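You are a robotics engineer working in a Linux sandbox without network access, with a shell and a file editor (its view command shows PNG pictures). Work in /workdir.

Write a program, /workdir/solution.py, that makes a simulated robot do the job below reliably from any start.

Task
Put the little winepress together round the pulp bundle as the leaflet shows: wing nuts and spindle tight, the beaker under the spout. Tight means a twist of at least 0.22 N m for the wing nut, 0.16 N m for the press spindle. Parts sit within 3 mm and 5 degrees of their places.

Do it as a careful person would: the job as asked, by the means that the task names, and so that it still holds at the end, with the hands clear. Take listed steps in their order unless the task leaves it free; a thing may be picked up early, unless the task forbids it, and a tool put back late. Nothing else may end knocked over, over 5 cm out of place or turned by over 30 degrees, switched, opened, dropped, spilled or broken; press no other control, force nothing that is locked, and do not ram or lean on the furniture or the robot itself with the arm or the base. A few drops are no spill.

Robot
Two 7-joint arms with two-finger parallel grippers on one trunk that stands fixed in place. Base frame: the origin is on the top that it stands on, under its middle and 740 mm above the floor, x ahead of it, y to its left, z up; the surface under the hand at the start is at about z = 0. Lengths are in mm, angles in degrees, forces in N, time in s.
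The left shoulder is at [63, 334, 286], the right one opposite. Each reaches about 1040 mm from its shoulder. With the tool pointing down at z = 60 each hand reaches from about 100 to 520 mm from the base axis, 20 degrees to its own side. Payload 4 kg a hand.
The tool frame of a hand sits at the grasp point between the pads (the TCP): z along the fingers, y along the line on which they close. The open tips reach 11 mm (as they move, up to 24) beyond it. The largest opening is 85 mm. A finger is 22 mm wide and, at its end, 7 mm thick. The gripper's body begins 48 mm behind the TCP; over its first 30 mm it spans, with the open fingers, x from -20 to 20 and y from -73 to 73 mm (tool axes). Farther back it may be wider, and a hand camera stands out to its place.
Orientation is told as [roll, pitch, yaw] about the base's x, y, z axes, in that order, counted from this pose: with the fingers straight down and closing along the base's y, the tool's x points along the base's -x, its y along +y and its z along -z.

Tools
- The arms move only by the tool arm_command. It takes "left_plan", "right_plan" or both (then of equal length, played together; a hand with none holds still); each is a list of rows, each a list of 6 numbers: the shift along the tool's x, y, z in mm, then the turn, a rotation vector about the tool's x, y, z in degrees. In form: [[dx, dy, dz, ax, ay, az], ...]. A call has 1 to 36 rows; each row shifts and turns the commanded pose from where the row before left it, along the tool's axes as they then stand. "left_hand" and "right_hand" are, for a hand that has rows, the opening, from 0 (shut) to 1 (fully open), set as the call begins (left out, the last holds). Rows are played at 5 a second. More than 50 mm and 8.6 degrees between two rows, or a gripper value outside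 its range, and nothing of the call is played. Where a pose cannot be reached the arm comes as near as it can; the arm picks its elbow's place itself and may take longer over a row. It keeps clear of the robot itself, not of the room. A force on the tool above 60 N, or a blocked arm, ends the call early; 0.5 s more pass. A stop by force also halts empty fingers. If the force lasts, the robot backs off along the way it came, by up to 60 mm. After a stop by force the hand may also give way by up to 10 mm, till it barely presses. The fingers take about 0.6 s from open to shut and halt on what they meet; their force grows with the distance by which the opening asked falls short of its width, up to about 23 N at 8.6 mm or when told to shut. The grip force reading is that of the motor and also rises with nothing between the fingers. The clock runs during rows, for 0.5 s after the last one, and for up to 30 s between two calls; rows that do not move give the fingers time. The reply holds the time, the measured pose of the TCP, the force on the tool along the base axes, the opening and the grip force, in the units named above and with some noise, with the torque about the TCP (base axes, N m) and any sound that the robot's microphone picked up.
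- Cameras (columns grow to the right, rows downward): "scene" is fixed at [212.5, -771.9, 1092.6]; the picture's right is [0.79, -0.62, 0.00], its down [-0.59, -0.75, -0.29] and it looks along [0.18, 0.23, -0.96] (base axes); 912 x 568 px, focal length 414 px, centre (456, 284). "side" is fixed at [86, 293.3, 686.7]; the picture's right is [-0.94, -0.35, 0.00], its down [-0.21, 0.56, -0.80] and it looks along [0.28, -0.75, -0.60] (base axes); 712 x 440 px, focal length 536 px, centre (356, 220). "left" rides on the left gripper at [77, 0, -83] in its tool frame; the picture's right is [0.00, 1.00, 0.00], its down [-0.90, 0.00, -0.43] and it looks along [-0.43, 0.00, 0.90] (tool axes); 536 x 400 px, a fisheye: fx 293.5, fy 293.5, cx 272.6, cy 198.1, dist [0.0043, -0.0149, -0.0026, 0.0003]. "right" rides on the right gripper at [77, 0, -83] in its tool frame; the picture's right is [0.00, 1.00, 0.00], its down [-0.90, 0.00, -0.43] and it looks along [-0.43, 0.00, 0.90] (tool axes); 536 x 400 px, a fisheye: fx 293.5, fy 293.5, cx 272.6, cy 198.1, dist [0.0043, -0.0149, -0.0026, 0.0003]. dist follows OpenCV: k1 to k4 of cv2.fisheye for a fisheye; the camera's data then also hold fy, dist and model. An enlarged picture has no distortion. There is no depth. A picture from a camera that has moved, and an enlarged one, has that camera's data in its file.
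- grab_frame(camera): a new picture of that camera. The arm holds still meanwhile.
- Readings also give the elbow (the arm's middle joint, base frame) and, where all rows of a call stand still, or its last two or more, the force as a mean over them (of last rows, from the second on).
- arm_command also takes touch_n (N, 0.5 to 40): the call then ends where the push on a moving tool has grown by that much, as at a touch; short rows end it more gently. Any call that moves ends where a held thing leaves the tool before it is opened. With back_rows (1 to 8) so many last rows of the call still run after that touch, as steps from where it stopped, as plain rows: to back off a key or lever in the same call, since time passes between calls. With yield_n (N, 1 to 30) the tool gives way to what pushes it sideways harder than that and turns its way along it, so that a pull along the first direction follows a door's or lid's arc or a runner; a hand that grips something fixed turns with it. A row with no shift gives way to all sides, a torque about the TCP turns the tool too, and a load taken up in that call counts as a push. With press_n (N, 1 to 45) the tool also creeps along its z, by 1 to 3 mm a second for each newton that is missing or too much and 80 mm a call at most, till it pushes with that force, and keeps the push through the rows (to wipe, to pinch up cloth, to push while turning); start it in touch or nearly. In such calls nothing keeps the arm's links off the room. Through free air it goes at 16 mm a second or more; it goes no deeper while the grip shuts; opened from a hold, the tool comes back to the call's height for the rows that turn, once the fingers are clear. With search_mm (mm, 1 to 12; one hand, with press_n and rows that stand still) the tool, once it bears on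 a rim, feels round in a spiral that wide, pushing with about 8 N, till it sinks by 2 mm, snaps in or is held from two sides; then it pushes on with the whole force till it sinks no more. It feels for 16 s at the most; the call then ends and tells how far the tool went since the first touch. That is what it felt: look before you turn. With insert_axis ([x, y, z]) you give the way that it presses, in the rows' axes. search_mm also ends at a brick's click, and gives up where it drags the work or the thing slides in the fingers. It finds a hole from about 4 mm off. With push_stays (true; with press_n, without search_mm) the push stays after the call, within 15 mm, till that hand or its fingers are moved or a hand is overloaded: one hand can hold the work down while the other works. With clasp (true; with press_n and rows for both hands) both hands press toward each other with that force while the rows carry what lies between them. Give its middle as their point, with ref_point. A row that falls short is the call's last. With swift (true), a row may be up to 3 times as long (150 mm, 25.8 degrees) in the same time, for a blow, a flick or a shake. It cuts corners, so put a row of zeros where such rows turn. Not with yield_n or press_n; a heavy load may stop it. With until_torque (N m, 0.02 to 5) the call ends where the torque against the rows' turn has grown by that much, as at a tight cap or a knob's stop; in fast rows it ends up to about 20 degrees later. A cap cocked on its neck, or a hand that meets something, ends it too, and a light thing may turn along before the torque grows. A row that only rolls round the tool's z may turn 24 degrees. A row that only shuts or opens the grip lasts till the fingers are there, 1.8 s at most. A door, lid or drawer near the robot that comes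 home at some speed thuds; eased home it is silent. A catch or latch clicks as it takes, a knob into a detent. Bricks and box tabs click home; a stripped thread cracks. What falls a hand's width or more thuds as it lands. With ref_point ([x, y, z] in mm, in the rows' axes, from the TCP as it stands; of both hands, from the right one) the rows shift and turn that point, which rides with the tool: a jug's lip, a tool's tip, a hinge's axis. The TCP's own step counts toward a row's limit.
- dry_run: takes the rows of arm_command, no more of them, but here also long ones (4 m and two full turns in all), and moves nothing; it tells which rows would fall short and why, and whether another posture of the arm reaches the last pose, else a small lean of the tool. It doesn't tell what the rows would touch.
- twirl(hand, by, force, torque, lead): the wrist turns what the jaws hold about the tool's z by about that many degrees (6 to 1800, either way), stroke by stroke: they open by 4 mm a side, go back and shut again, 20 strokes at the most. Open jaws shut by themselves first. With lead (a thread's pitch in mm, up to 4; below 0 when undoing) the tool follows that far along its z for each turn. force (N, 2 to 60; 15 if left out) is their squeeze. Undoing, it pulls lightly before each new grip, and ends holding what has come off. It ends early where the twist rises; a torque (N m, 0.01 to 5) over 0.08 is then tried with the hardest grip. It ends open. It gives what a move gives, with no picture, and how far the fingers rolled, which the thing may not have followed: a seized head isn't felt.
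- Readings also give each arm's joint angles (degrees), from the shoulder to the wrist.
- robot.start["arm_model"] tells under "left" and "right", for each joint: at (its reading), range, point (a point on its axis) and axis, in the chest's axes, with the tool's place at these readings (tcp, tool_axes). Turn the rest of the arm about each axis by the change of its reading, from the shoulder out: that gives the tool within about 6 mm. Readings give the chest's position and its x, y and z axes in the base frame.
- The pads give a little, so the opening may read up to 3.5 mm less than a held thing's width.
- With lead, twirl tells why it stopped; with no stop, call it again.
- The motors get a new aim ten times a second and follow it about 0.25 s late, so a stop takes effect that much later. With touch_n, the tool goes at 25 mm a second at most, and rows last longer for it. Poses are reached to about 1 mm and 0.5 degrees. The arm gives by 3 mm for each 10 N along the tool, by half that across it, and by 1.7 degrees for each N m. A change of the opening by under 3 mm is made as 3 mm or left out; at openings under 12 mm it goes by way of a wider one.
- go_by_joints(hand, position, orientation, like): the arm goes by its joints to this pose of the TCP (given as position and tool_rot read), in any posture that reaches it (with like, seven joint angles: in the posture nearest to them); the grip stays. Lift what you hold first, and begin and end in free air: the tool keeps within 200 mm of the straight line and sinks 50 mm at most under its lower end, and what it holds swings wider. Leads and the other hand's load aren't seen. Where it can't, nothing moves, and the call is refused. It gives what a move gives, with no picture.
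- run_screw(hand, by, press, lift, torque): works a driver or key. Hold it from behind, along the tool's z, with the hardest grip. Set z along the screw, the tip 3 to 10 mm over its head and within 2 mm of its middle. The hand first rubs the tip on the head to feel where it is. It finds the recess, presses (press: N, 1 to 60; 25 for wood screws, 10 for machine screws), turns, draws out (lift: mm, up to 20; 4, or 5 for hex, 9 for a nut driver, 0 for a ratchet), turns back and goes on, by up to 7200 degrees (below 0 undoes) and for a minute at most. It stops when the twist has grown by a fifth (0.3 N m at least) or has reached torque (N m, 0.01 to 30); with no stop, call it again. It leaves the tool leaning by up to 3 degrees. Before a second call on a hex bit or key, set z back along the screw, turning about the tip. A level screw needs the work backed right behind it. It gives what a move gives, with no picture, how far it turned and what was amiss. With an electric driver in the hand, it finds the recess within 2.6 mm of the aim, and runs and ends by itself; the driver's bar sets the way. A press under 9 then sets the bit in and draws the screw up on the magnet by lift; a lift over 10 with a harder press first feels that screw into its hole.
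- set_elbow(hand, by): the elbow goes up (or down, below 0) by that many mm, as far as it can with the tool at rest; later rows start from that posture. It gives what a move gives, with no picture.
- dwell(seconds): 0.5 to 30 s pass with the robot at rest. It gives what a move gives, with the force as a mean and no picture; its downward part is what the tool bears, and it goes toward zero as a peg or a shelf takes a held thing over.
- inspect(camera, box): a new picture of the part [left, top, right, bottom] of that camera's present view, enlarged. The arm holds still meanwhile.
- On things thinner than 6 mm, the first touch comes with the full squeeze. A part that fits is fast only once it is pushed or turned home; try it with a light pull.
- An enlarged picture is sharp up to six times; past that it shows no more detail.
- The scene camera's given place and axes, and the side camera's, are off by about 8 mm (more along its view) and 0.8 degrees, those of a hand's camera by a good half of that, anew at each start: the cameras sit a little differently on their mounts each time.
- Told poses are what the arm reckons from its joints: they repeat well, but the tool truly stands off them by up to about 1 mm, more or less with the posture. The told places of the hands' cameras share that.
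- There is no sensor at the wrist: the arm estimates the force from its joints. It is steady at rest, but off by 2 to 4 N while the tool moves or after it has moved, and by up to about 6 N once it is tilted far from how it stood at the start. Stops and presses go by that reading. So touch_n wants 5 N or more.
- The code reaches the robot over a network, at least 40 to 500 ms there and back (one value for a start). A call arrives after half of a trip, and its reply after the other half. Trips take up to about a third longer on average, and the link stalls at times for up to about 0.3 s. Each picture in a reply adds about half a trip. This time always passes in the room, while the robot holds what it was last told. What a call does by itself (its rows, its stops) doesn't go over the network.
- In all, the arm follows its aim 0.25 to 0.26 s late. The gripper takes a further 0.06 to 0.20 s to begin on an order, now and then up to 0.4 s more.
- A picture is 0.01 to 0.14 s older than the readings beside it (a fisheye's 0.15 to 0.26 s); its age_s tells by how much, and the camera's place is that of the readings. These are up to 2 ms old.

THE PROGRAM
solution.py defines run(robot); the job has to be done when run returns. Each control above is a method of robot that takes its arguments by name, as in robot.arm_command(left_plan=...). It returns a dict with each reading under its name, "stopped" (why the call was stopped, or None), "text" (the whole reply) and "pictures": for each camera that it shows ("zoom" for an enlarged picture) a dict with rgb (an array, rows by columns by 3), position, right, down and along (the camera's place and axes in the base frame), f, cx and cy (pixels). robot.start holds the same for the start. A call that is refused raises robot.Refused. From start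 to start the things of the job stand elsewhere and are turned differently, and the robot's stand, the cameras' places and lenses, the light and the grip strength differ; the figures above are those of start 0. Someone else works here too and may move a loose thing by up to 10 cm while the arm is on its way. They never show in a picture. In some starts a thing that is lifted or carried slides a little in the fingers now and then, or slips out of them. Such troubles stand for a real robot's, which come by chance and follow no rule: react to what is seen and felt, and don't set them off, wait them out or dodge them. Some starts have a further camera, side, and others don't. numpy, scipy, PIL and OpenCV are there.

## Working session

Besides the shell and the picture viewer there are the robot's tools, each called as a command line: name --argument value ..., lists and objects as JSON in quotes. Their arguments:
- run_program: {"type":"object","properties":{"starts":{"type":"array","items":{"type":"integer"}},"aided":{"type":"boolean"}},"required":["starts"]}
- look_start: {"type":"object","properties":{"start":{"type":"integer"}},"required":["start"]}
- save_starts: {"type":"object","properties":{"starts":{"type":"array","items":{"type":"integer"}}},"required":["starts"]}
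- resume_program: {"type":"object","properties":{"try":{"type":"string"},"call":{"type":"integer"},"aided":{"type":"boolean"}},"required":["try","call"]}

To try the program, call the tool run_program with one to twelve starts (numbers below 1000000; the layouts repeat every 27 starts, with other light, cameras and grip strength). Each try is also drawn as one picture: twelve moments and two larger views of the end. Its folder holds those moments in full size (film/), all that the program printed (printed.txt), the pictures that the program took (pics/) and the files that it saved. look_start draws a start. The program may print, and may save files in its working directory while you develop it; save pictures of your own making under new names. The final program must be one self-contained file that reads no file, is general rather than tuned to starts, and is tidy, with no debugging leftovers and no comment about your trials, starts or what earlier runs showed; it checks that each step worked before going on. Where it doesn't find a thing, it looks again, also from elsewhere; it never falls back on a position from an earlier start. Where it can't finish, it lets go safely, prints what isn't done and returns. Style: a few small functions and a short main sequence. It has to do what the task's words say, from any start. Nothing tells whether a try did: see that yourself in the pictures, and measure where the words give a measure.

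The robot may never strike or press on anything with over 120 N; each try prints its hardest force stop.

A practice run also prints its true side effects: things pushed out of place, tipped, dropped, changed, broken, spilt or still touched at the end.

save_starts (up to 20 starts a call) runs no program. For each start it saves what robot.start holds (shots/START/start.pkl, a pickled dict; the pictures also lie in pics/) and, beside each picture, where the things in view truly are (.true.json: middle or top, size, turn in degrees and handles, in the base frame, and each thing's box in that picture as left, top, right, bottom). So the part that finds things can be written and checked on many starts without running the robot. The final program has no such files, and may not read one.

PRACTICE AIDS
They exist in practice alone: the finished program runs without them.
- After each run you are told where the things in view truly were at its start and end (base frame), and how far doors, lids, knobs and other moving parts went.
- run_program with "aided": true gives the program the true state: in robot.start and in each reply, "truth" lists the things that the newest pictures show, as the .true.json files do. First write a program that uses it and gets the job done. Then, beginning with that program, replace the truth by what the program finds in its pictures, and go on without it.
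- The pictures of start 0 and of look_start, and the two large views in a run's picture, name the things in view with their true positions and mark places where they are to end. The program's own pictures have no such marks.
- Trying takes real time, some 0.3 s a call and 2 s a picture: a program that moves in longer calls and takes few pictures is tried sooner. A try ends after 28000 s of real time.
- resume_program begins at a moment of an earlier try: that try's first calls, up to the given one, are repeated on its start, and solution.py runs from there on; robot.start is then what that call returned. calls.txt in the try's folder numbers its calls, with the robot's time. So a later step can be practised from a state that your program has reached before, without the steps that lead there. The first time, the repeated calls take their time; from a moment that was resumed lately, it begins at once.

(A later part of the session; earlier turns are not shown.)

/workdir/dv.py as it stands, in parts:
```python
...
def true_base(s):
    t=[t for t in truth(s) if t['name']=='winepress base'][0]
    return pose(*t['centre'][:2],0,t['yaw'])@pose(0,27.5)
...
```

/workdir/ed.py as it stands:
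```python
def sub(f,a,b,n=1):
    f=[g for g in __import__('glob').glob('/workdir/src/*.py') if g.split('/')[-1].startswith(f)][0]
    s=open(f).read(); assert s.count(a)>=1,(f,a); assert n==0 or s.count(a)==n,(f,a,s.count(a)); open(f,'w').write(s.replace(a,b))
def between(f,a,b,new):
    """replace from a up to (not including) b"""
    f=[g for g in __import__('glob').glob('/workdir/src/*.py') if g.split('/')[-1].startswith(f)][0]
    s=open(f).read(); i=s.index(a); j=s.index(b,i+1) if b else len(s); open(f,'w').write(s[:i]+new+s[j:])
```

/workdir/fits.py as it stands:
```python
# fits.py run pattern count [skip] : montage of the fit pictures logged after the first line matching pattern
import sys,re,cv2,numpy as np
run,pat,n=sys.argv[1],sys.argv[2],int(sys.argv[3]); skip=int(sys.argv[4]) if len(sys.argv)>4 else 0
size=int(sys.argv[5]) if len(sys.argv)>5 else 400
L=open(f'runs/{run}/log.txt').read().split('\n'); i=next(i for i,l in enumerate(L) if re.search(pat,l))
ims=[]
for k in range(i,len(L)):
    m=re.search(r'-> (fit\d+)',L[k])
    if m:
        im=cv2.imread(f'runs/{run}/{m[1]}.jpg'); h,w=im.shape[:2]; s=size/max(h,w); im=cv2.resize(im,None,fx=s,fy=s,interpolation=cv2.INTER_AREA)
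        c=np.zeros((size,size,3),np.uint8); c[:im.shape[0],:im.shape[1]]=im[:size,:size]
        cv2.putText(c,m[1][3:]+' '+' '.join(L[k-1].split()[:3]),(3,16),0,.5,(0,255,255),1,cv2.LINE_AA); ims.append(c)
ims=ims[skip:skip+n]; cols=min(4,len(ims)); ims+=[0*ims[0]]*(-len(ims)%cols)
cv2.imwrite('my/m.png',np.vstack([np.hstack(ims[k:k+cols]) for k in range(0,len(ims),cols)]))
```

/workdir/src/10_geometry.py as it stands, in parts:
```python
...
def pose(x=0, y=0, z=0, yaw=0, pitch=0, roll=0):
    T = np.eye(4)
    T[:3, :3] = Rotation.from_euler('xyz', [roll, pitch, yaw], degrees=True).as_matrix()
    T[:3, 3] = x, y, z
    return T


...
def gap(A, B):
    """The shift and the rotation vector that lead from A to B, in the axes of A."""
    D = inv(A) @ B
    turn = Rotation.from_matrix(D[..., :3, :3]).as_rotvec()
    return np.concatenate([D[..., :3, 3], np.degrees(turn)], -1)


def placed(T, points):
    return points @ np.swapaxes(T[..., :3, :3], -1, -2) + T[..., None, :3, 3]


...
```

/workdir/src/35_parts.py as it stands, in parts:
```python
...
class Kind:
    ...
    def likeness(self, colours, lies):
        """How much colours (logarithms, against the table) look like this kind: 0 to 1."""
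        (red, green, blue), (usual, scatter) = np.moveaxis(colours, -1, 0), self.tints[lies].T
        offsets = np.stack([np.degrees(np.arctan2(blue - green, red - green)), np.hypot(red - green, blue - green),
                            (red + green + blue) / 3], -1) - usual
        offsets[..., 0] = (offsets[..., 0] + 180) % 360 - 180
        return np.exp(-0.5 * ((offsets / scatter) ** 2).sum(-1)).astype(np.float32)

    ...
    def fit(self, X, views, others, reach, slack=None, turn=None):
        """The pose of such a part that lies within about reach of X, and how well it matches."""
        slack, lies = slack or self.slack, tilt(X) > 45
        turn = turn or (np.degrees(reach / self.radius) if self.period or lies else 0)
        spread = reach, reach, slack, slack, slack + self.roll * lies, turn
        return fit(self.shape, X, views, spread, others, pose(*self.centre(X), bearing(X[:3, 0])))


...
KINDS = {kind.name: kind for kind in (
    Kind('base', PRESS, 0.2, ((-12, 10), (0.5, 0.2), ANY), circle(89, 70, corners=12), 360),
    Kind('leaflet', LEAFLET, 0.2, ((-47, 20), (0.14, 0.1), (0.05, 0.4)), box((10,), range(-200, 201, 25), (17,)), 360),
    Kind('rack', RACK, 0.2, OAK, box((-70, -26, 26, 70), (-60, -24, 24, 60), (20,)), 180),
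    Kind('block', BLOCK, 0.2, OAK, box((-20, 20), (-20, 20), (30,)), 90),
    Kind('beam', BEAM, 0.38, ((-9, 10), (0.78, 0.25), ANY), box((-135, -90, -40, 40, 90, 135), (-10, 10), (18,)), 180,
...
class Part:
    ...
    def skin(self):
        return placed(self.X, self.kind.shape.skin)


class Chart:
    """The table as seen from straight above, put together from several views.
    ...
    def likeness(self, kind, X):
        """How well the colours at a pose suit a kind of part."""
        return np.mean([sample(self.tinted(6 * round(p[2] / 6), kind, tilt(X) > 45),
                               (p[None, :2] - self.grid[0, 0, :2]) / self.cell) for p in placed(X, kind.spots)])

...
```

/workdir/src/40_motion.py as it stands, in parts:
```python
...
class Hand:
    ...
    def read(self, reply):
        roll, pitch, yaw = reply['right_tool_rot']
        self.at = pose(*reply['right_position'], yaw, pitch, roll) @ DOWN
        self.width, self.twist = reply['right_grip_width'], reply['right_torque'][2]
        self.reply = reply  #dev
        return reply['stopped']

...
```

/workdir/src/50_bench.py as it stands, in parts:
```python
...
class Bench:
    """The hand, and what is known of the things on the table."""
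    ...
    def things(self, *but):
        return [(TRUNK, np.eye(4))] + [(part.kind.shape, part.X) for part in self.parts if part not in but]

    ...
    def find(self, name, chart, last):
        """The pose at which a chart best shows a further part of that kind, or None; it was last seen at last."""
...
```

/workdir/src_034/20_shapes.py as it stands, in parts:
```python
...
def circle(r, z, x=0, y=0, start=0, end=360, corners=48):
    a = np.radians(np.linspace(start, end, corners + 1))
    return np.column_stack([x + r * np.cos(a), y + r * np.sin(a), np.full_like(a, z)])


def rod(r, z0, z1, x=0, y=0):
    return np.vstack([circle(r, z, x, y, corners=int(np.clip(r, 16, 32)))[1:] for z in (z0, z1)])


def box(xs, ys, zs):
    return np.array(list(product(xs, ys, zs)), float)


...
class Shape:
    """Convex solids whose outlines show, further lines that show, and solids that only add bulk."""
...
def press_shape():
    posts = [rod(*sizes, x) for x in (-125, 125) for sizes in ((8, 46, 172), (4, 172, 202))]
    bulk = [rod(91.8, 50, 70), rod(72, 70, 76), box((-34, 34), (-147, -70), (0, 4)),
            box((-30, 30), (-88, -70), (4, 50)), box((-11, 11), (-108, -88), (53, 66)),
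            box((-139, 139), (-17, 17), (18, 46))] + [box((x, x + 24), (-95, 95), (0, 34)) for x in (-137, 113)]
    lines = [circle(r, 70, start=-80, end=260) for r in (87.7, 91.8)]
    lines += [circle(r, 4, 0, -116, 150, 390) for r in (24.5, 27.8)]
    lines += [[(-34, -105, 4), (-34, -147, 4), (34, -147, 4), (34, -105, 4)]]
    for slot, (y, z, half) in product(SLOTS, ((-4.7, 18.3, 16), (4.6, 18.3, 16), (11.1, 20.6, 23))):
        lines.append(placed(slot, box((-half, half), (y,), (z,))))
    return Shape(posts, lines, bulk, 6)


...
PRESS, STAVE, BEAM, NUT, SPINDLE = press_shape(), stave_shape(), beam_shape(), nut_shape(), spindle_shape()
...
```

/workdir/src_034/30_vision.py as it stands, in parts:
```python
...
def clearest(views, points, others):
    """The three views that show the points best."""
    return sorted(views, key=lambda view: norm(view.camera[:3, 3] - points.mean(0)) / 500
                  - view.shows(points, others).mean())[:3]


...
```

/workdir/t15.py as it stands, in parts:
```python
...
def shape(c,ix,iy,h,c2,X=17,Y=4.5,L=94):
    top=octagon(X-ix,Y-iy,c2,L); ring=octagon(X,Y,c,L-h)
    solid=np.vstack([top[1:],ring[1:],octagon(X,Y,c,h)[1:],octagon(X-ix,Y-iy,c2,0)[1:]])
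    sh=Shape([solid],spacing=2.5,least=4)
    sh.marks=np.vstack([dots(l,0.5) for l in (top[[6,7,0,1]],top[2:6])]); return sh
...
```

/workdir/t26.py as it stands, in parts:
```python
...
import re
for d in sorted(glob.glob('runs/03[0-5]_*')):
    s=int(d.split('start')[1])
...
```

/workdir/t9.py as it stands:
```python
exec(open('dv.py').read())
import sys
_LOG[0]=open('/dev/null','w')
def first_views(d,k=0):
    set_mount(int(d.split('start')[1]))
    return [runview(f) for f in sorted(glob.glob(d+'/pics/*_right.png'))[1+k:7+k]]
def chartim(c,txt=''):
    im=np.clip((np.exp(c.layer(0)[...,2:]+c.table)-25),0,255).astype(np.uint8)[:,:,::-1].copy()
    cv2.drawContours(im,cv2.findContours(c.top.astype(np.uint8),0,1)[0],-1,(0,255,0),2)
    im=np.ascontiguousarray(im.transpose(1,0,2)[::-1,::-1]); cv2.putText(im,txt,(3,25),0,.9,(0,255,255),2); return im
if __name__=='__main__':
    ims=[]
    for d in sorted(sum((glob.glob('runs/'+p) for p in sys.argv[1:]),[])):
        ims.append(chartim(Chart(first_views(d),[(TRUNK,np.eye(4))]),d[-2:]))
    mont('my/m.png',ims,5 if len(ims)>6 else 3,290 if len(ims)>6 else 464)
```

View /workdir/my/m.png

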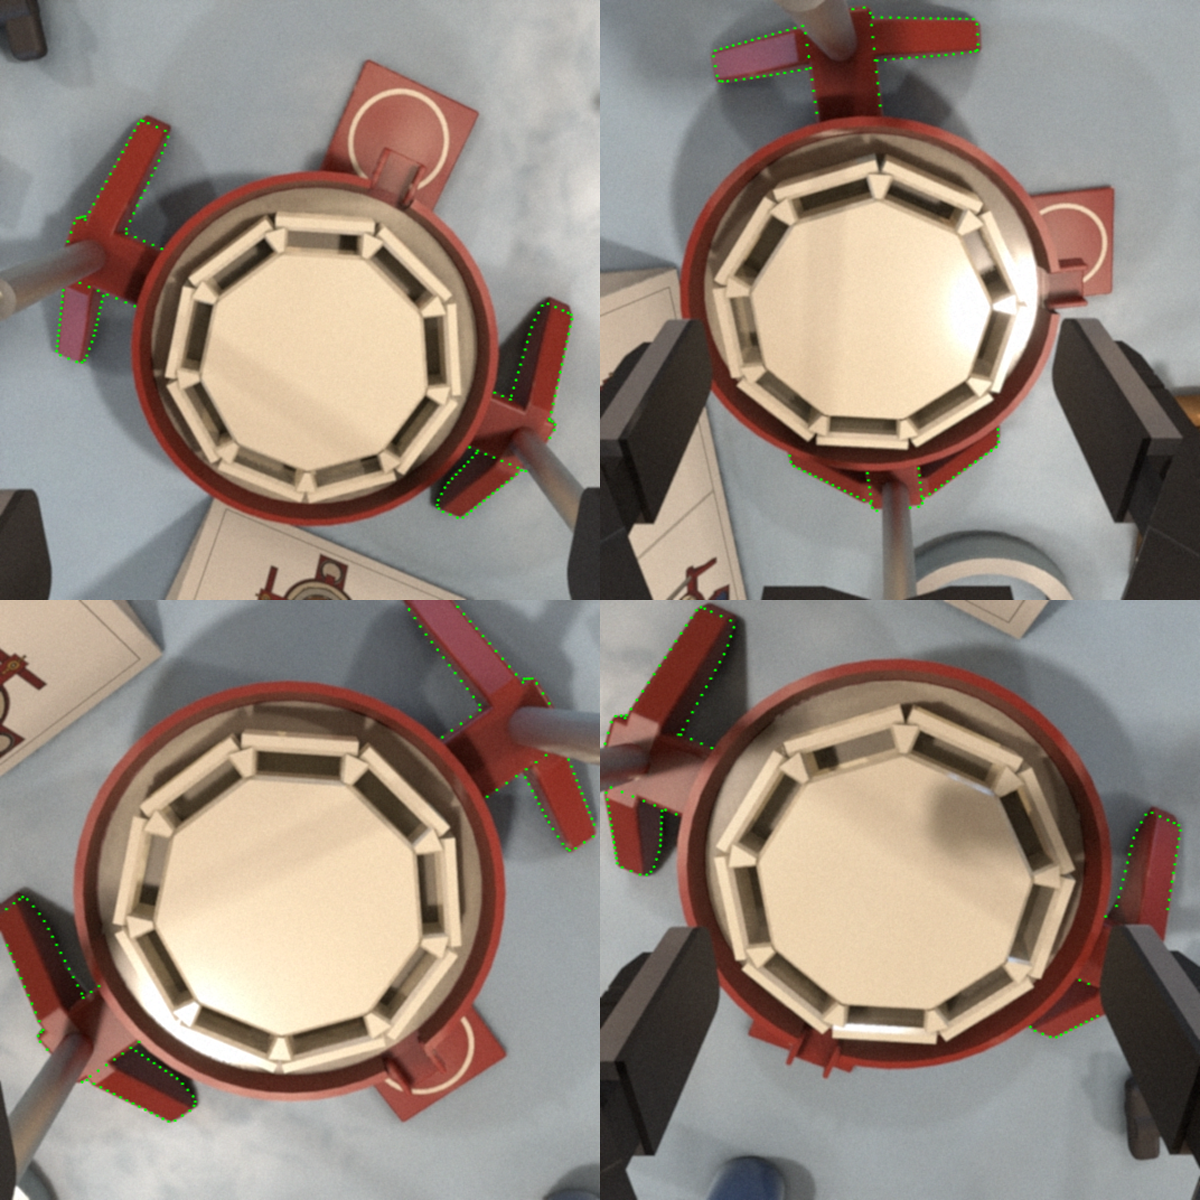

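```bash
cd /workdir && cp -r src src_035 && cat ed.py && python3 - <<'E'
exec(open('ed.py').read())
between('20',"    bulk = [rod(91.8, 50, 70)","    lines = [circle(r, 70, start","""    leg = np.vstack([box((116.8, 133.2), (14,), (27, 50)), box((117.5, 132.5), (70.5,), (0, 10)),
                     box((117.5, 132.5), (56.5,), (0,))])
    stand = [leg * side for side in box((1, -1), (1, -1), (1,))] + [box((-137.2, 137.2), (-15, 15), (32, 50.5))]
    bulk = [rod(91.8, 50, 70), rod(72, 70, 76), box((-34, 34), (-147, -70), (0, 4)),
            box((-30, 30), (-88, -70), (4, 50)), box((-11, 11), (-108, -88), (53, 66))]
""")
sub('20',"((8, 46, 172), (4, 172, 202))","((8, 50, 172), (4, 172, 202))")
sub('20',"Shape(posts, lines, bulk, 6)","Shape(posts + stand, lines, bulk, 6)")
sub('35',"""circle(89, 70, corners=12), 360),""","""
         np.vstack([circle(89, 70, corners=6), box((-125, 125), (-45, 45), (28,)), box((-12, 12), (-130, -116), (4,))]),
         360),""")
E
sed -n '/def press_shape/,/return Shape/p' src/20_shapes.py
cat > t29.py <<'E'
exec(open('t9.py').read().split("if __name__")[0])
from multiprocessing import Pool
def job(d):
    s=int(d.split('start')[1]); V=first_views(d)
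    if len(V)<6: return None
    b=Bench.__new__(Bench); b.parts=[]; b.held=None
    c=Chart(V,b.things()); t=time.time(); X=b.find('base',c,None); t=time.time()-t
    g=gap(true_base(s),X); k=KINDS['base']
    v=clearest(V,placed(X,k.shape.skin[::5]),[])
    alt=[fit(PRESS,X@pose(yaw=y),v[:1],(6,6,5,.7,.7,3))[1]*c.likeness(k,X@pose(yaw=y)) for y in (0,40,80,160,180,200)]
    return d[5:],g[[0,1,2,5]].round(),np.array(alt).round(2).tolist(),round(t,1)
if __name__=='__main__':
    R=[r for r in Pool(2).map(job,sorted(glob.glob('runs/03[0-5]_*'))) if r]
    for r in R:
        if abs(r[1][3])>3 or r[2][0]<1.7*max(r[2][1:]): print(*r)
    print(len(R),min(r[2][0] for r in R),np.median([r[2] for r in R],0).tolist(),np.mean([r[3] for r in R]))
E
time OMP_NUM_THREADS=1 python3 t29.py
```

```text
def sub(f,a,b,n=1):
    f=[g for g in __import__('glob').glob('/workdir/src/*.py') if g.split('/')[-1].startswith(f)][0]
    s=open(f).read(); assert s.count(a)>=1,(f,a); assert n==0 or s.count(a)==n,(f,a,s.count(a)); open(f,'w').write(s.replace(a,b))
def between(f,a,b,new):
    """replace from a up to (not including) b"""
    f=[g for g in __import__('glob').glob('/workdir/src/*.py') if g.split('/')[-1].startswith(f)][0]
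    s=open(f).read(); i=s.index(a); j=s.index(b,i+1) if b else len(s); open(f,'w').write(s[:i]+new+s[j:])
def press_shape():
    posts = [rod(*sizes, x) for x in (-125, 125) for sizes in ((8, 50, 172), (4, 172, 202))]
    leg = np.vstack([box((116.8, 133.2), (14,), (27, 50)), box((117.5, 132.5), (70.5,), (0, 10)),
                     box((117.5, 132.5), (56.5,), (0,))])
    stand = [leg * side for side in box((1, -1), (1, -1), (1,))] + [box((-137.2, 137.2), (-15, 15), (32, 50.5))]
    bulk = [rod(91.8, 50, 70), rod(72, 70, 76), box((-34, 34), (-147, -70), (0, 4)),
            box((-30, 30), (-88, -70), (4, 50)), box((-11, 11), (-108, -88), (53, 66))]
    lines = [circle(r, 70, start=-80, end=260) for r in (87.7, 91.8)]
    lines += [circle(r, 4, 0, -116, 150, 390) for r in (24.5, 27.8)]
    lines += [[(-34, -105, 4), (-34, -147, 4), (34, -147, 4), (34, -105, 4)]]
    for slot, (y, z, half) in product(SLOTS, ((-4.7, 18.3, 16), (4.6, 18.3, 16), (11.1, 20.6, 23))):
        lines.append(placed(slot, box((-half, half), (y,), (z,))))
    return Shape(posts + stand, lines, bulk, 6)
031_start60 [ 1. -1. -1.  1.] [0.3400000035762787, 0.12999999523162842, 0.20000000298023224, 0.12999999523162842, 0.15000000596046448, 0.12999999523162842] 6.0
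031_start62 [-13.  -5.   3.  -1.] [0.36000001430511475, 0.12999999523162842, 0.17000000178813934, 0.15000000596046448, 0.2199999988079071, 0.15000000596046448] 5.1
033_start89 [-7.  2. -7. -0.] [0.36000001430511475, 0.12999999523162842, 0.1899999976158142, 0.1599999964237213, 0.2199999988079071, 0.17000000178813934] 7.3
50 0.3400000035762787 [0.3700000047683716, 0.14000000059604645, 0.18000000715255737, 0.14000000059604645, 0.1899999976158142, 0.14000000059604645] 5.362
real	3m14.871s
user	5m44.687s
sys	0m16.169s
```

```bash
cd /workdir && awk '$1=="t"{t=$2} t>=1195' runs/035_start104/log.txt | sed 's/ \+/ /g; s/\[ /[/g' | cut -c1-200 | grep -v "travel" | head -75; python3 fits.py 035_start104 "STATE tightnut1" 8 0 380; tail -5 runs/035_start104/printed.txt
```

```text
 t 1202.4 32 {'right_hand': 1.0} [158.9 -697.3 400.2 0. 15. 15.2] err [-0.4 -0.4 -0.3 0.1 0. -0.2] F [-0.2, -1.3, 0.2] Tz 0.03 w 84.6 J [76, -13, 132, 81, 24, 95, -108] 
 t 1205.1 6 {'right_hand': 1.0} [314.4 -611.6 399.9 0.1 15.2 41.9] err [-0.7 0.5 -0. -0.1 0.2 0.1] F [0.2, -0.4, 0.8] Tz 0.08 w 84.6 J [97, -15, 122, 82, 27, 96, -112] 
 t 1207.6 6 {'right_hand': 1.0} [414.8 -465.9 400. 0.1 15. 69.2] err [-0.3 0. -0.1 -0. 0. -0.2] F [-1.1, -1.6, -0.4] Tz 0.08 w 84.6 J [120, -17, 113, 82, 30, 98, -115] 
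 t 1210.2 6 {'right_hand': 1.0} [437.7 -289. 399.5 -0. 15. 96. ] err [-1.4 0.1 0.2 -0. 0. -0. ] F [-0.8, -1.2, 0.0] Tz 0.13 w 84.6 J [144, -20, 107, 82, 32, 100, -118] 
 t 1212.8 6 {'right_hand': 1.0} [378.4 -122.9 400.2 0.2 15.2 123. ] err [-0.2 0.1 -0.3 -0.2 0.2 0. ] F [-0.6, -3.1, -0.1] Tz 0.26 w 84.6 J [170, -22, 103, 82, 34, 101, -120] 
 dry run: right hand would fall short: row 4, 5, 6 (row 4: joint 1 at its end (1 is at the shoulder); short by 40.0 mm and 6.0 degrees; another posture of the arm reaches the last pose)
 t 1214.4 1 [378.9 -123. 400.2 0.1 15.1 122.9] err [0.2 -0.2 -0.2 -0.1 0.1 0.1] F [-1.3, -3.2, 0.0] Tz 0.27 w 84.6 J [170, -22, 103, 82, 34, 101, -120] 
 t 1220.2 0 joints [250.2 -0.7 399.8 0.1 0. 150. ] err [0.1 -0.3 0.2 -0.1 0. -0. ] F [1.0, -2.4, 2.5] Tz 0.1 w 84.6 J [60, 9, 0, 80, 0, 92, -90] 
 t 1222.0 4 {'right_hand': 1.0} [250. -1.4 400.5 0. 15. 150.1] err [0.4 0.4 -0.4 0. 0. -0.1] F [-2.1, 0.0, 1.1] Tz 0.08 w 84.6 J [69, 10, -3, 80, 15, 93, -102] 
 candidate spindle [159.8 -433.3 13. 89.8 5.5 -6.8] 0.08 0.01
 candidate spindle [130.2 -435.2 10.8 89.9 1.5 1.6] 0.17 0.01
 candidate spindle [606.3 -977.7 12.4 90.3 1.5 -52.5] 0.23 0.05
 candidate spindle [544.1 -999.1 69.7 -178.8 -2.2 -40.1] 0.15 0.03
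 candidate spindle [372. -943.4 69.5 -179.6 -8.6 -36. ] 0.2 0.01
 candidate spindle [388.9 -953.4 63.4 177.7 -3.6 -46. ] 0.12 0.01
 candidate spindle [114.4 -490.3 68.9 -175. 3.3 -119. ] 0.07 0.01
 candidate spindle [156.6 -493.4 66.6 -174.6 -5.8 119.2] 0.17 0.02
 candidate spindle [371.3 -909.2 5.6 -0.2 0.8 -4.2] 0.05 0.0
 candidate spindle [359.7 -906.8 4.1 -1.1 1.1 25.8] 0.03 0.0
 candidate spindle [368.7 -919.5 6.8 0.4 0.7 33.4] 0.06 0.02
 candidate spindle [357.9 -907.6 3. -1.2 1.5 49.5] 0.07 0.01
 candidate spindle [371.3 -909.4 5.6 0.7 0.8 63.9] 0.06 0.01
 candidate spindle [371.3 -908.2 3.6 -1.7 -0.3 81.4] 0.12 0.02
 candidate spindle [370.9 -906.8 5.5 -0.6 0. 89.6] 0.15 0.01
 candidate spindle [370.9 -906.9 6.2 -0.2 0.3 103.6] 0.15 0.0
 candidate spindle [370. -904.2 4.4 -0.9 0.5 107.8] 0.16 0.0
 candidate spindle [368.9 -901.3 3.6 0. 1.3 132.8] 0.16 0.01
 candidate spindle [373.6 -916.7 5.6 0.4 -1.7 155.6] 0.1 0.0
 candidate spindle [374. -915.5 4.5 0.6 -1.2 162.6] 0.09 0.0
 candidate spindle [370. -485. 166.4 -2.8 1.5 -95.8] 0.07 0.0
 t 1246.2 26 {'right_hand': 1.0} [170.9 54.5 349.2 0.2 15.2 -16. ] err [-0.8 0.2 0.6 -0.2 0.2 0. ] F [2.4, -1.7, -0.2] Tz -0.07 w 84.6 J [37, 16, -34, 84, -6, 83, 95] 
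 t 1249.0 7 {'right_hand': 1.0} [332.9 -37.6 350.3 0.2 15.1 -42.7] err [-0.1 0. -0.3 -0.1 0.1 -0.3] F [0.7, 0.0, -0.2] Tz 0.17 w 84.6 J [18, 15, -24, 85, -9, 83, 98] 
 t 1251.7 7 {'right_hand': 1.0} [435.7 -193.4 350.3 0. 14.9 -70.2] err [-0.1 -0.3 -0.3 -0. -0.1 0.2] F [0.0, -2.0, 0.4] Tz 0.11 w 84.6 J [1, 14, -10, 85, -12, 84, 101] 
 t 1254.6 7 {'right_hand': 1.0} [456.9 -378.8 349.4 -0.1 15. -96.8] err [-0.2 -0.1 0.5 0.1 -0. -0.2] F [-0.1, -2.4, -1.1] Tz 0.02 w 84.6 J [-17, 13, 2, 85, -15, 85, 104] 
 t 1257.6 7 {'right_hand': 1.0} [391.1 -553.8 349.9 0. 15. -124. ] err [-0.4 -0.4 -0. -0. -0. 0. ] F [-1.0, -3.5, -0.1] Tz 0.17 w 84.6 J [-35, 13, 14, 86, -18, 86, 106] 
 t 1260.5 7 {'right_hand': 1.0} [253.5 -679.8 350.3 -0. 15.2 -150.9] err [-0.3 -0.2 -0.4 0. 0.2 -0.1] F [0.6, -0.8, 0.8] Tz 0.09 w 84.6 J [-53, 14, 25, 86, -20, 87, 109] 
 t 1263.2 7 {'right_hand': 1.0} [73.9 -730.2 350. -0.1 14.8 -178.1] err [-0.1 0.5 -0. 0.1 -0.2 0.1] F [-1.0, -0.3, 0.7] Tz 0.05 w 84.6 J [-70, 15, 39, 86, -23, 88, 112] 
 candidate spindle [248.7 340.9 69. 177. -5.1 -91.3] 0.1 0.0
 candidate spindle [290.9 320.6 14.2 92.2 1.3 -98.4] 0.12 0.0
 candidate spindle [247.1 361.7 68.5 179.9 -12.4 -83.2] 0.17 0.0
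 candidate spindle [297.8 314.3 11.7 92.1 -5.1 -83. ] 0.1 0.0
 candidate spindle [550.6 -992.7 68.4 -178.6 -13.5 -45.7] 0.19 0.06
 candidate spindle [254.5 311.1 68. -175.7 10.4 -22.4] 0.12 0.0
 candidate spindle [617. -976. 11.6 90. 2.6 -54.5] 0.16 0.04
 candidate spindle [309.1 264.7 14.8 92.2 -10.9 -112.4] 0.11 0.0
 candidate spindle [378.6 -908.4 4.3 -0.2 -1.1 -2. ] 0.04 0.0
 candidate spindle [367.6 -918.1 5.6 0.2 3.2 19.4] 0.11 0.04
 candidate spindle [373.4 -914.3 4.5 0.6 -2. 28.9] 0.11 0.04
 candidate spindle [370.6 -915.9 6.6 0.7 -0.5 38.5] 0.1 0.03
 candidate spindle [372.6 -909.2 4. -0.6 -3.1 47.4] 0.08 0.03
 candidate spindle [371.6 -907.3 4.3 -0. 0.8 85.4] 0.16 0.02
 candidate spindle [371.5 -907.2 4.4 0. 0.6 86.4] 0.16 0.02
 candidate spindle [371.5 -906.5 4.7 0. 0.1 87.4] 0.17 0.02
 candidate spindle [369.7 -904.3 4.3 0.1 0.7 120.2] 0.11 0.0
 candidate spindle [371.2 -908.7 3.5 1.7 -0.2 137.8] 0.05 0.0
 candidate spindle [372.9 -915.5 6.2 1.2 -1.5 147.9] 0.05 0.0
 candidate spindle [379.3 -910.9 6.3 -1.1 1.7 163.2] 0.09 0.0
 candidate spindle [368.1 -486.3 169.6 -1.9 -0.7 -90.2] 0.14 0.0
GAVE UP the spindle is not to be seen
 t 1281.0 23 {'right_hand': 1.0} [158.8 -696.7 399.6 0. 15.1 14.9] err [-0.6 0.3 0.2 -0. 0.1 0.1] F [-0.3, -3.0, -0.1] Tz 0.05 w 84.6 J [-15, 15, 65, 82, 1, 91, -86] 
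Stopped: the spindle is not to be seen. Not done: spindle, tightening the spindle, beaker
```

View /workdir/my/m.png

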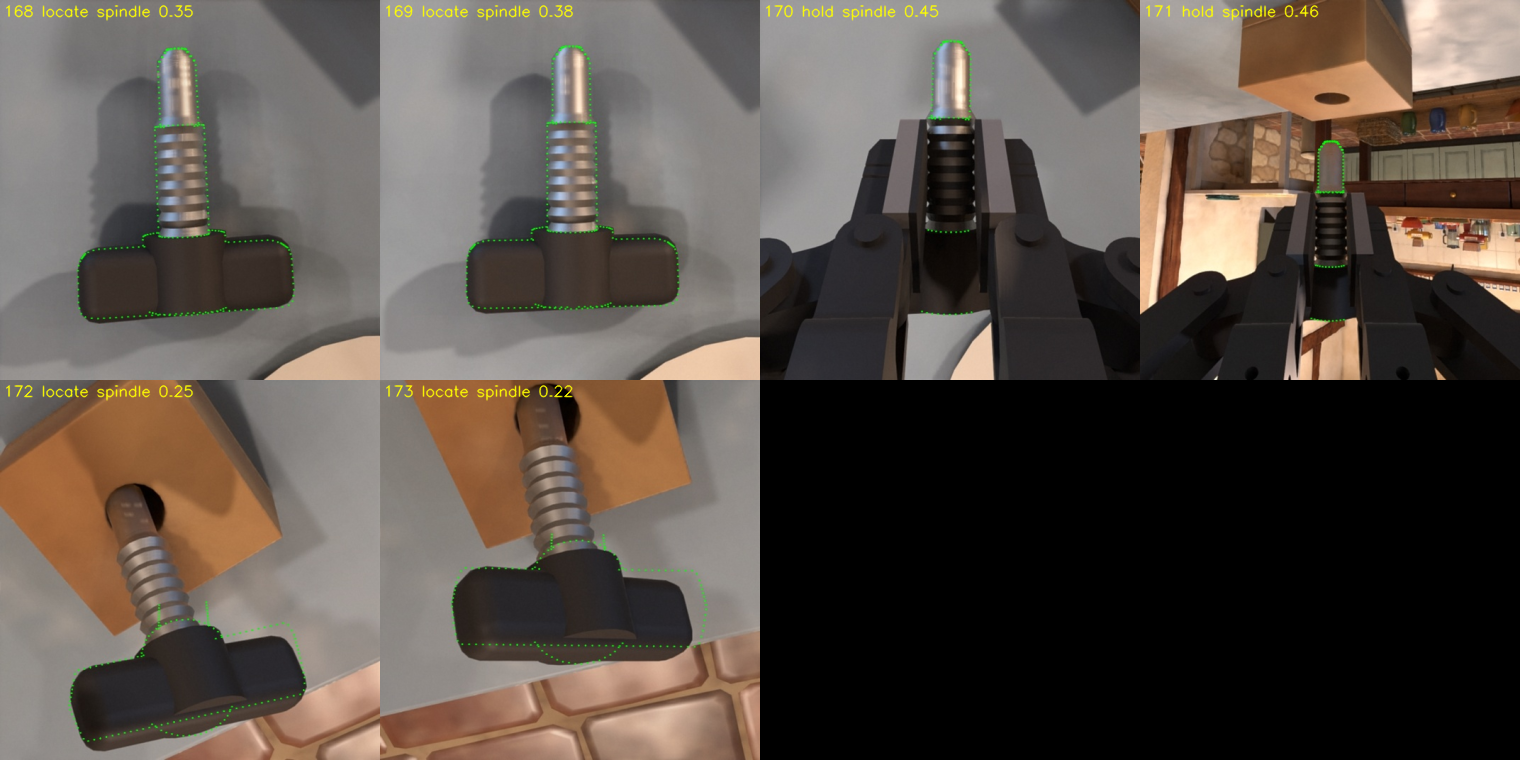

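```bash
cd /workdir && awk '/STATE tightnut1/{f=1} f' runs/035_start104/log.txt | sed 's/ \+/ /g; s/\[ /[/g' | cut -c1-215 | grep -v "candidate" | head -42; grep -h "^found \(block\|spindle\)" runs/035_start104/log.txt; for r in runs/03[0135]_*; do awk '/STATE tightnut1/{f=1} f&&/^grip spindle stop/{g=1} g&&/^put/{print FILENAME,$0; g=0}' $r/log.txt; done | sed 's/ \+/ /g' | cut -c1-120
```

```text
STATE tightnut1 t 1154.2
grip spindle stop 4.72 [357.6 -784.8 27.3 0. 35. 138.8] 13
 travel [357.6 -784.8 82.3 0. 35. 138.8] cost 19 19 top 271.0
 t 1160.5 19 {'right_hand': 1.0} [358. -784.2 82.3 0.2 35.1 139.2] err [-0.1 -0.7 0. 0. 0.1 -0.3] F [-2.2, -2.5, -0.3] Tz 0.35 w 85.0 J [69, -67, 104, 122, 112, 46, -66] 
locate spindle 0.35 [392.6 -809.4 9.2 89.7 3. -128.3] moved [-4.5 2.6 1.6 2. 3. -4. ]
 -> fit168
 t 1162.2 3 [357.5 -782.5 83.6 -0.1 34.9 141.2] err [-0.3 -0.1 -0. -0.2 0. 0.1] F [-3.3, -2.5, -1.3] Tz 0.3 w 85.0 J [68, -67, 104, 121, 110, 44, -62] 
locate spindle 0.38 [392.5 -809.2 9.5 90.2 1.9 -128.2] moved [-0.1 0.3 0.2 0.6 0. 1.1]
 -> fit169
 t 1164.0 3 [357.8 -782.1 83.5 -0.1 34.9 141.7] err [-0.4 0.1 0.1 -0.1 -0.1 0.2] F [-1.3, -3.7, -0.1] Tz 0.25 w 85.0 J [68, -67, 104, 121, 109, 44, -61] 
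 t 1165.3 1 {'right_hand': 0.3058823529411765} [357.8 -782.1 83.4 -0.1 34.9 141.7] err [-0.4 0.1 0.1 -0.1 -0.1 0.2] F [-1.5, -3.7, -0.2] Tz 0.26 w 26.5 J [68, -67, 104, 121, 109, 44, -61] 
 t 1168.4 8 {'touch_n': 10} [357.9 -782.1 28.8 -0.1 34.9 141.7] err [-0.2 0. -0.2 -0.1 -0.1 0.2] F [-2.5, -2.1, 0.0] Tz 0.43 w 26.5 J [70, -74, 109, 122, 121, 46, -66] 
 t 1169.8 1 {'right_hand': 0.0} [358.2 -782.1 29.1 0. 35. 141.8] err [0.2 -0.2 -0.3 -0.2 -0. 0.1] F [-2.3, -2.1, 1.7] Tz 0.47 w 13.7 J [70, -74, 109, 122, 121, 46, -66] 
 t 1172.1 8 [357.9 -781.8 79.2 -0.1 34.9 141.7] err [-0.1 -0.2 -0.6 -0.1 -0.1 0.2] F [-1.6, -4.2, -0.1] Tz 0.46 w 13.3 J [68, -67, 105, 121, 110, 44, -62] 
hold spindle 0.45 moved [-1.1 -0. -0. -0.7 0.7 0.9]
 -> fit170
 travel [377.7 -892.9 92.5 -2.1 -55.9 -117. ] cost 28 28 top 230.0
 t 1179.2 28 [377.8 -892.8 91.7 -2.3 -55.7 -116.8] err [0.7 0.1 0.4 0. 0.2 -0.1] F [0.0, -2.2, 0.4] Tz -0.22 w 13.3 J [115, -69, 131, 83, 105, 92, 47] 
hold spindle 0.46 moved [-0. 0.1 -0.1 0.6 1.1 -1. ]
 -> fit171
 t 1180.8 2 [377.3 -892.9 92.6 0.3 -57.3 -119. ] err [0.3 -0. 0.4 -0.1 -0.1 0.1] F [0.5, -0.9, -2.7] Tz -0.11 w 13.3 J [116, -69, 131, 84, 106, 92, 44] 
 t 1183.8 7 {'touch_n': 8} [377.3 -892.8 51.9 0.2 -57.3 -118.9] err [-7.4 -0.1 -4.7 -0.1 -0.1 0. ] F [0.7, -1.3, 0.9] Tz -0.04 w 13.3 J [116, -74, 133, 83, 108, 91, 42] stopped in row 7 (right hand): the force on th
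put short by [-4. -0.1 -2.3 -0.1 -0.3 0.1] 4.7
 t 1185.2 1 {'right_hand': 0.3141176470588235} [377.3 -892.8 51.8 0.2 -57.3 -119. ] err [0.1 -0.1 0.1 0. -0.1 0.1] F [0.2, -2.1, 0.3] Tz -0.03 w 26.5 J [116, -74, 133, 83, 108, 91, 42] 
 t 1186.9 5 [377.2 -892.3 106.4 0.2 -57.2 -119. ] err [0.6 -0.5 -0. 0. -0. 0.1] F [0.4, -1.3, -1.3] Tz -0.11 w 26.5 J [115, -68, 130, 84, 105, 93, 45] 
 t 1188.8 1 {'right_hand': 1.0} [377.3 -892.4 106.4 0.2 -57.3 -119. ] err [0.6 -0.3 -0. 0. -0.1 0.1] F [0.1, -1.5, -0.4] Tz -0.07 w 84.6 J [115, -68, 130, 84, 105, 93, 45] 
grip spindle direct 0.21 [368. -910.4 78. 0. -5. -120.6] 56
 travel [368. -910.4 133. 0. -5. -120.6] cost 9 9 top 133.0
 t 1191.8 9 {'right_hand': 1.0} [367.7 -909.7 133.1 0.3 -4.8 -120.5] err [0.5 -0.7 -0.1 -0.3 0.2 -0.1] F [0.7, 0.0, 1.1] Tz -0.02 w 84.6 J [96, -70, 105, 54, 70, 90, 92] 
locate spindle 0.25 [352.8 -929.7 3.6 0.7 1.6 -16.2] moved [-3.3 -24. -1.3 0.5 1.7 14.4]
 -> fit172
grip spindle direct 0.32 [354.4 -930.1 77.4 0. -10. -106.2] 56
 travel [354.4 -930.1 132.4 0. -10. -106.2] cost 4 4 top 133.0
 t 1194.2 4 {'right_hand': 1.0} [354.4 -930.2 132.4 0. -10. -106. ] err [-0.1 -0. 0.1 -0. 0. -0.2] F [0.9, -1.4, -2.0] Tz 0.01 w 84.6 J [94, -70, 104, 59, 75, 86, 104] 
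locate spindle 0.22 [356. -930.3 2.1 1.4 0.4 -17. ] moved [3.3 0.3 -1.4 0.8 -1.2 -0.8]
 -> fit173
SEARCH spindle
 travel [158.4 -697.1 400. -0. 15. 15. ] cost 32 32 top 400.0
 t 1202.4 32 {'right_hand': 1.0} [158.9 -697.3 400.2 0. 15. 15.2] err [-0.4 -0.4 -0.3 0.1 0. -0.2] F [-0.2, -1.3, 0.2] Tz 0.03 w 84.6 J [76, -13, 132, 81, 24, 95, -108] 
 travel [314.3 -612.4 400. 0. 15. 42. ] cost 6 6 top 400.0
 t 1205.1 6 {'right_hand': 1.0} [314.4 -611.6 399.9 0.1 15.2 41.9] err [-0.7 0.5 -0. -0.1 0.2 0.1] F [0.2, -0.4, 0.8] Tz 0.08 w 84.6 J [97, -15, 122, 82, 27, 96, -112] 
 travel [414.8 -466.2 400. 0. 15. 69. ] cost 6 6 top 400.0
found block [ 367.8 -910.7   -0.1    0.    -0.    -0.6]
found spindle [ 390.7 -813.8    6.6   87.6   -1.1 -131.2]
runs/030_start56/log.txt put short by [ 0.4 1.1 2.4 0. 0. -0.2] -2.5
runs/030_start57/log.txt put short by [0.7 0.1 0.2 0. 0.1 0.1] -0.5
runs/031_start59/log.txt put short by [ 3.5 0.1 -2.7 -0.4 0.4 -0.1] 4.4
runs/031_start60/log.txt put short by [-0.1 -0.4 2.6 0.1 -0.1 0.1] -2.5
runs/031_start66/log.txt put short by [ 3.6 -0.5 -0.5 0.2 0.2 0.2] 3.5
runs/031_start66/log.txt put short by [ 0.2 0.5 0.4 0.2 -0.1 0.2] -0.4
runs/033_start67/log.txt put short by [ 0.7 0.3 0.2 0. -0.4 -0.1] -0.3
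runs/033_start71/log.txt put short by [-2. -0.1 -2.5 -0.1 -0.4 0.2] 3.2
runs/033_start93/log.txt put short by [-0.6 -0.9 0.6 -0.3 -0.3 0.1] -0.5
runs/035_start102/log.txt put short by [ 0.4 -0.4 1. 0.2 0.1 -0. ] -0.8
runs/035_start104/log.txt put short by [-4. -0.1 -2.3 -0.1 -0.3 0.1] 4.7
runs/035_start94/log.txt put short by [ 0.1 0.1 1.5 0.1 -0.3 0.1] -1.5
```

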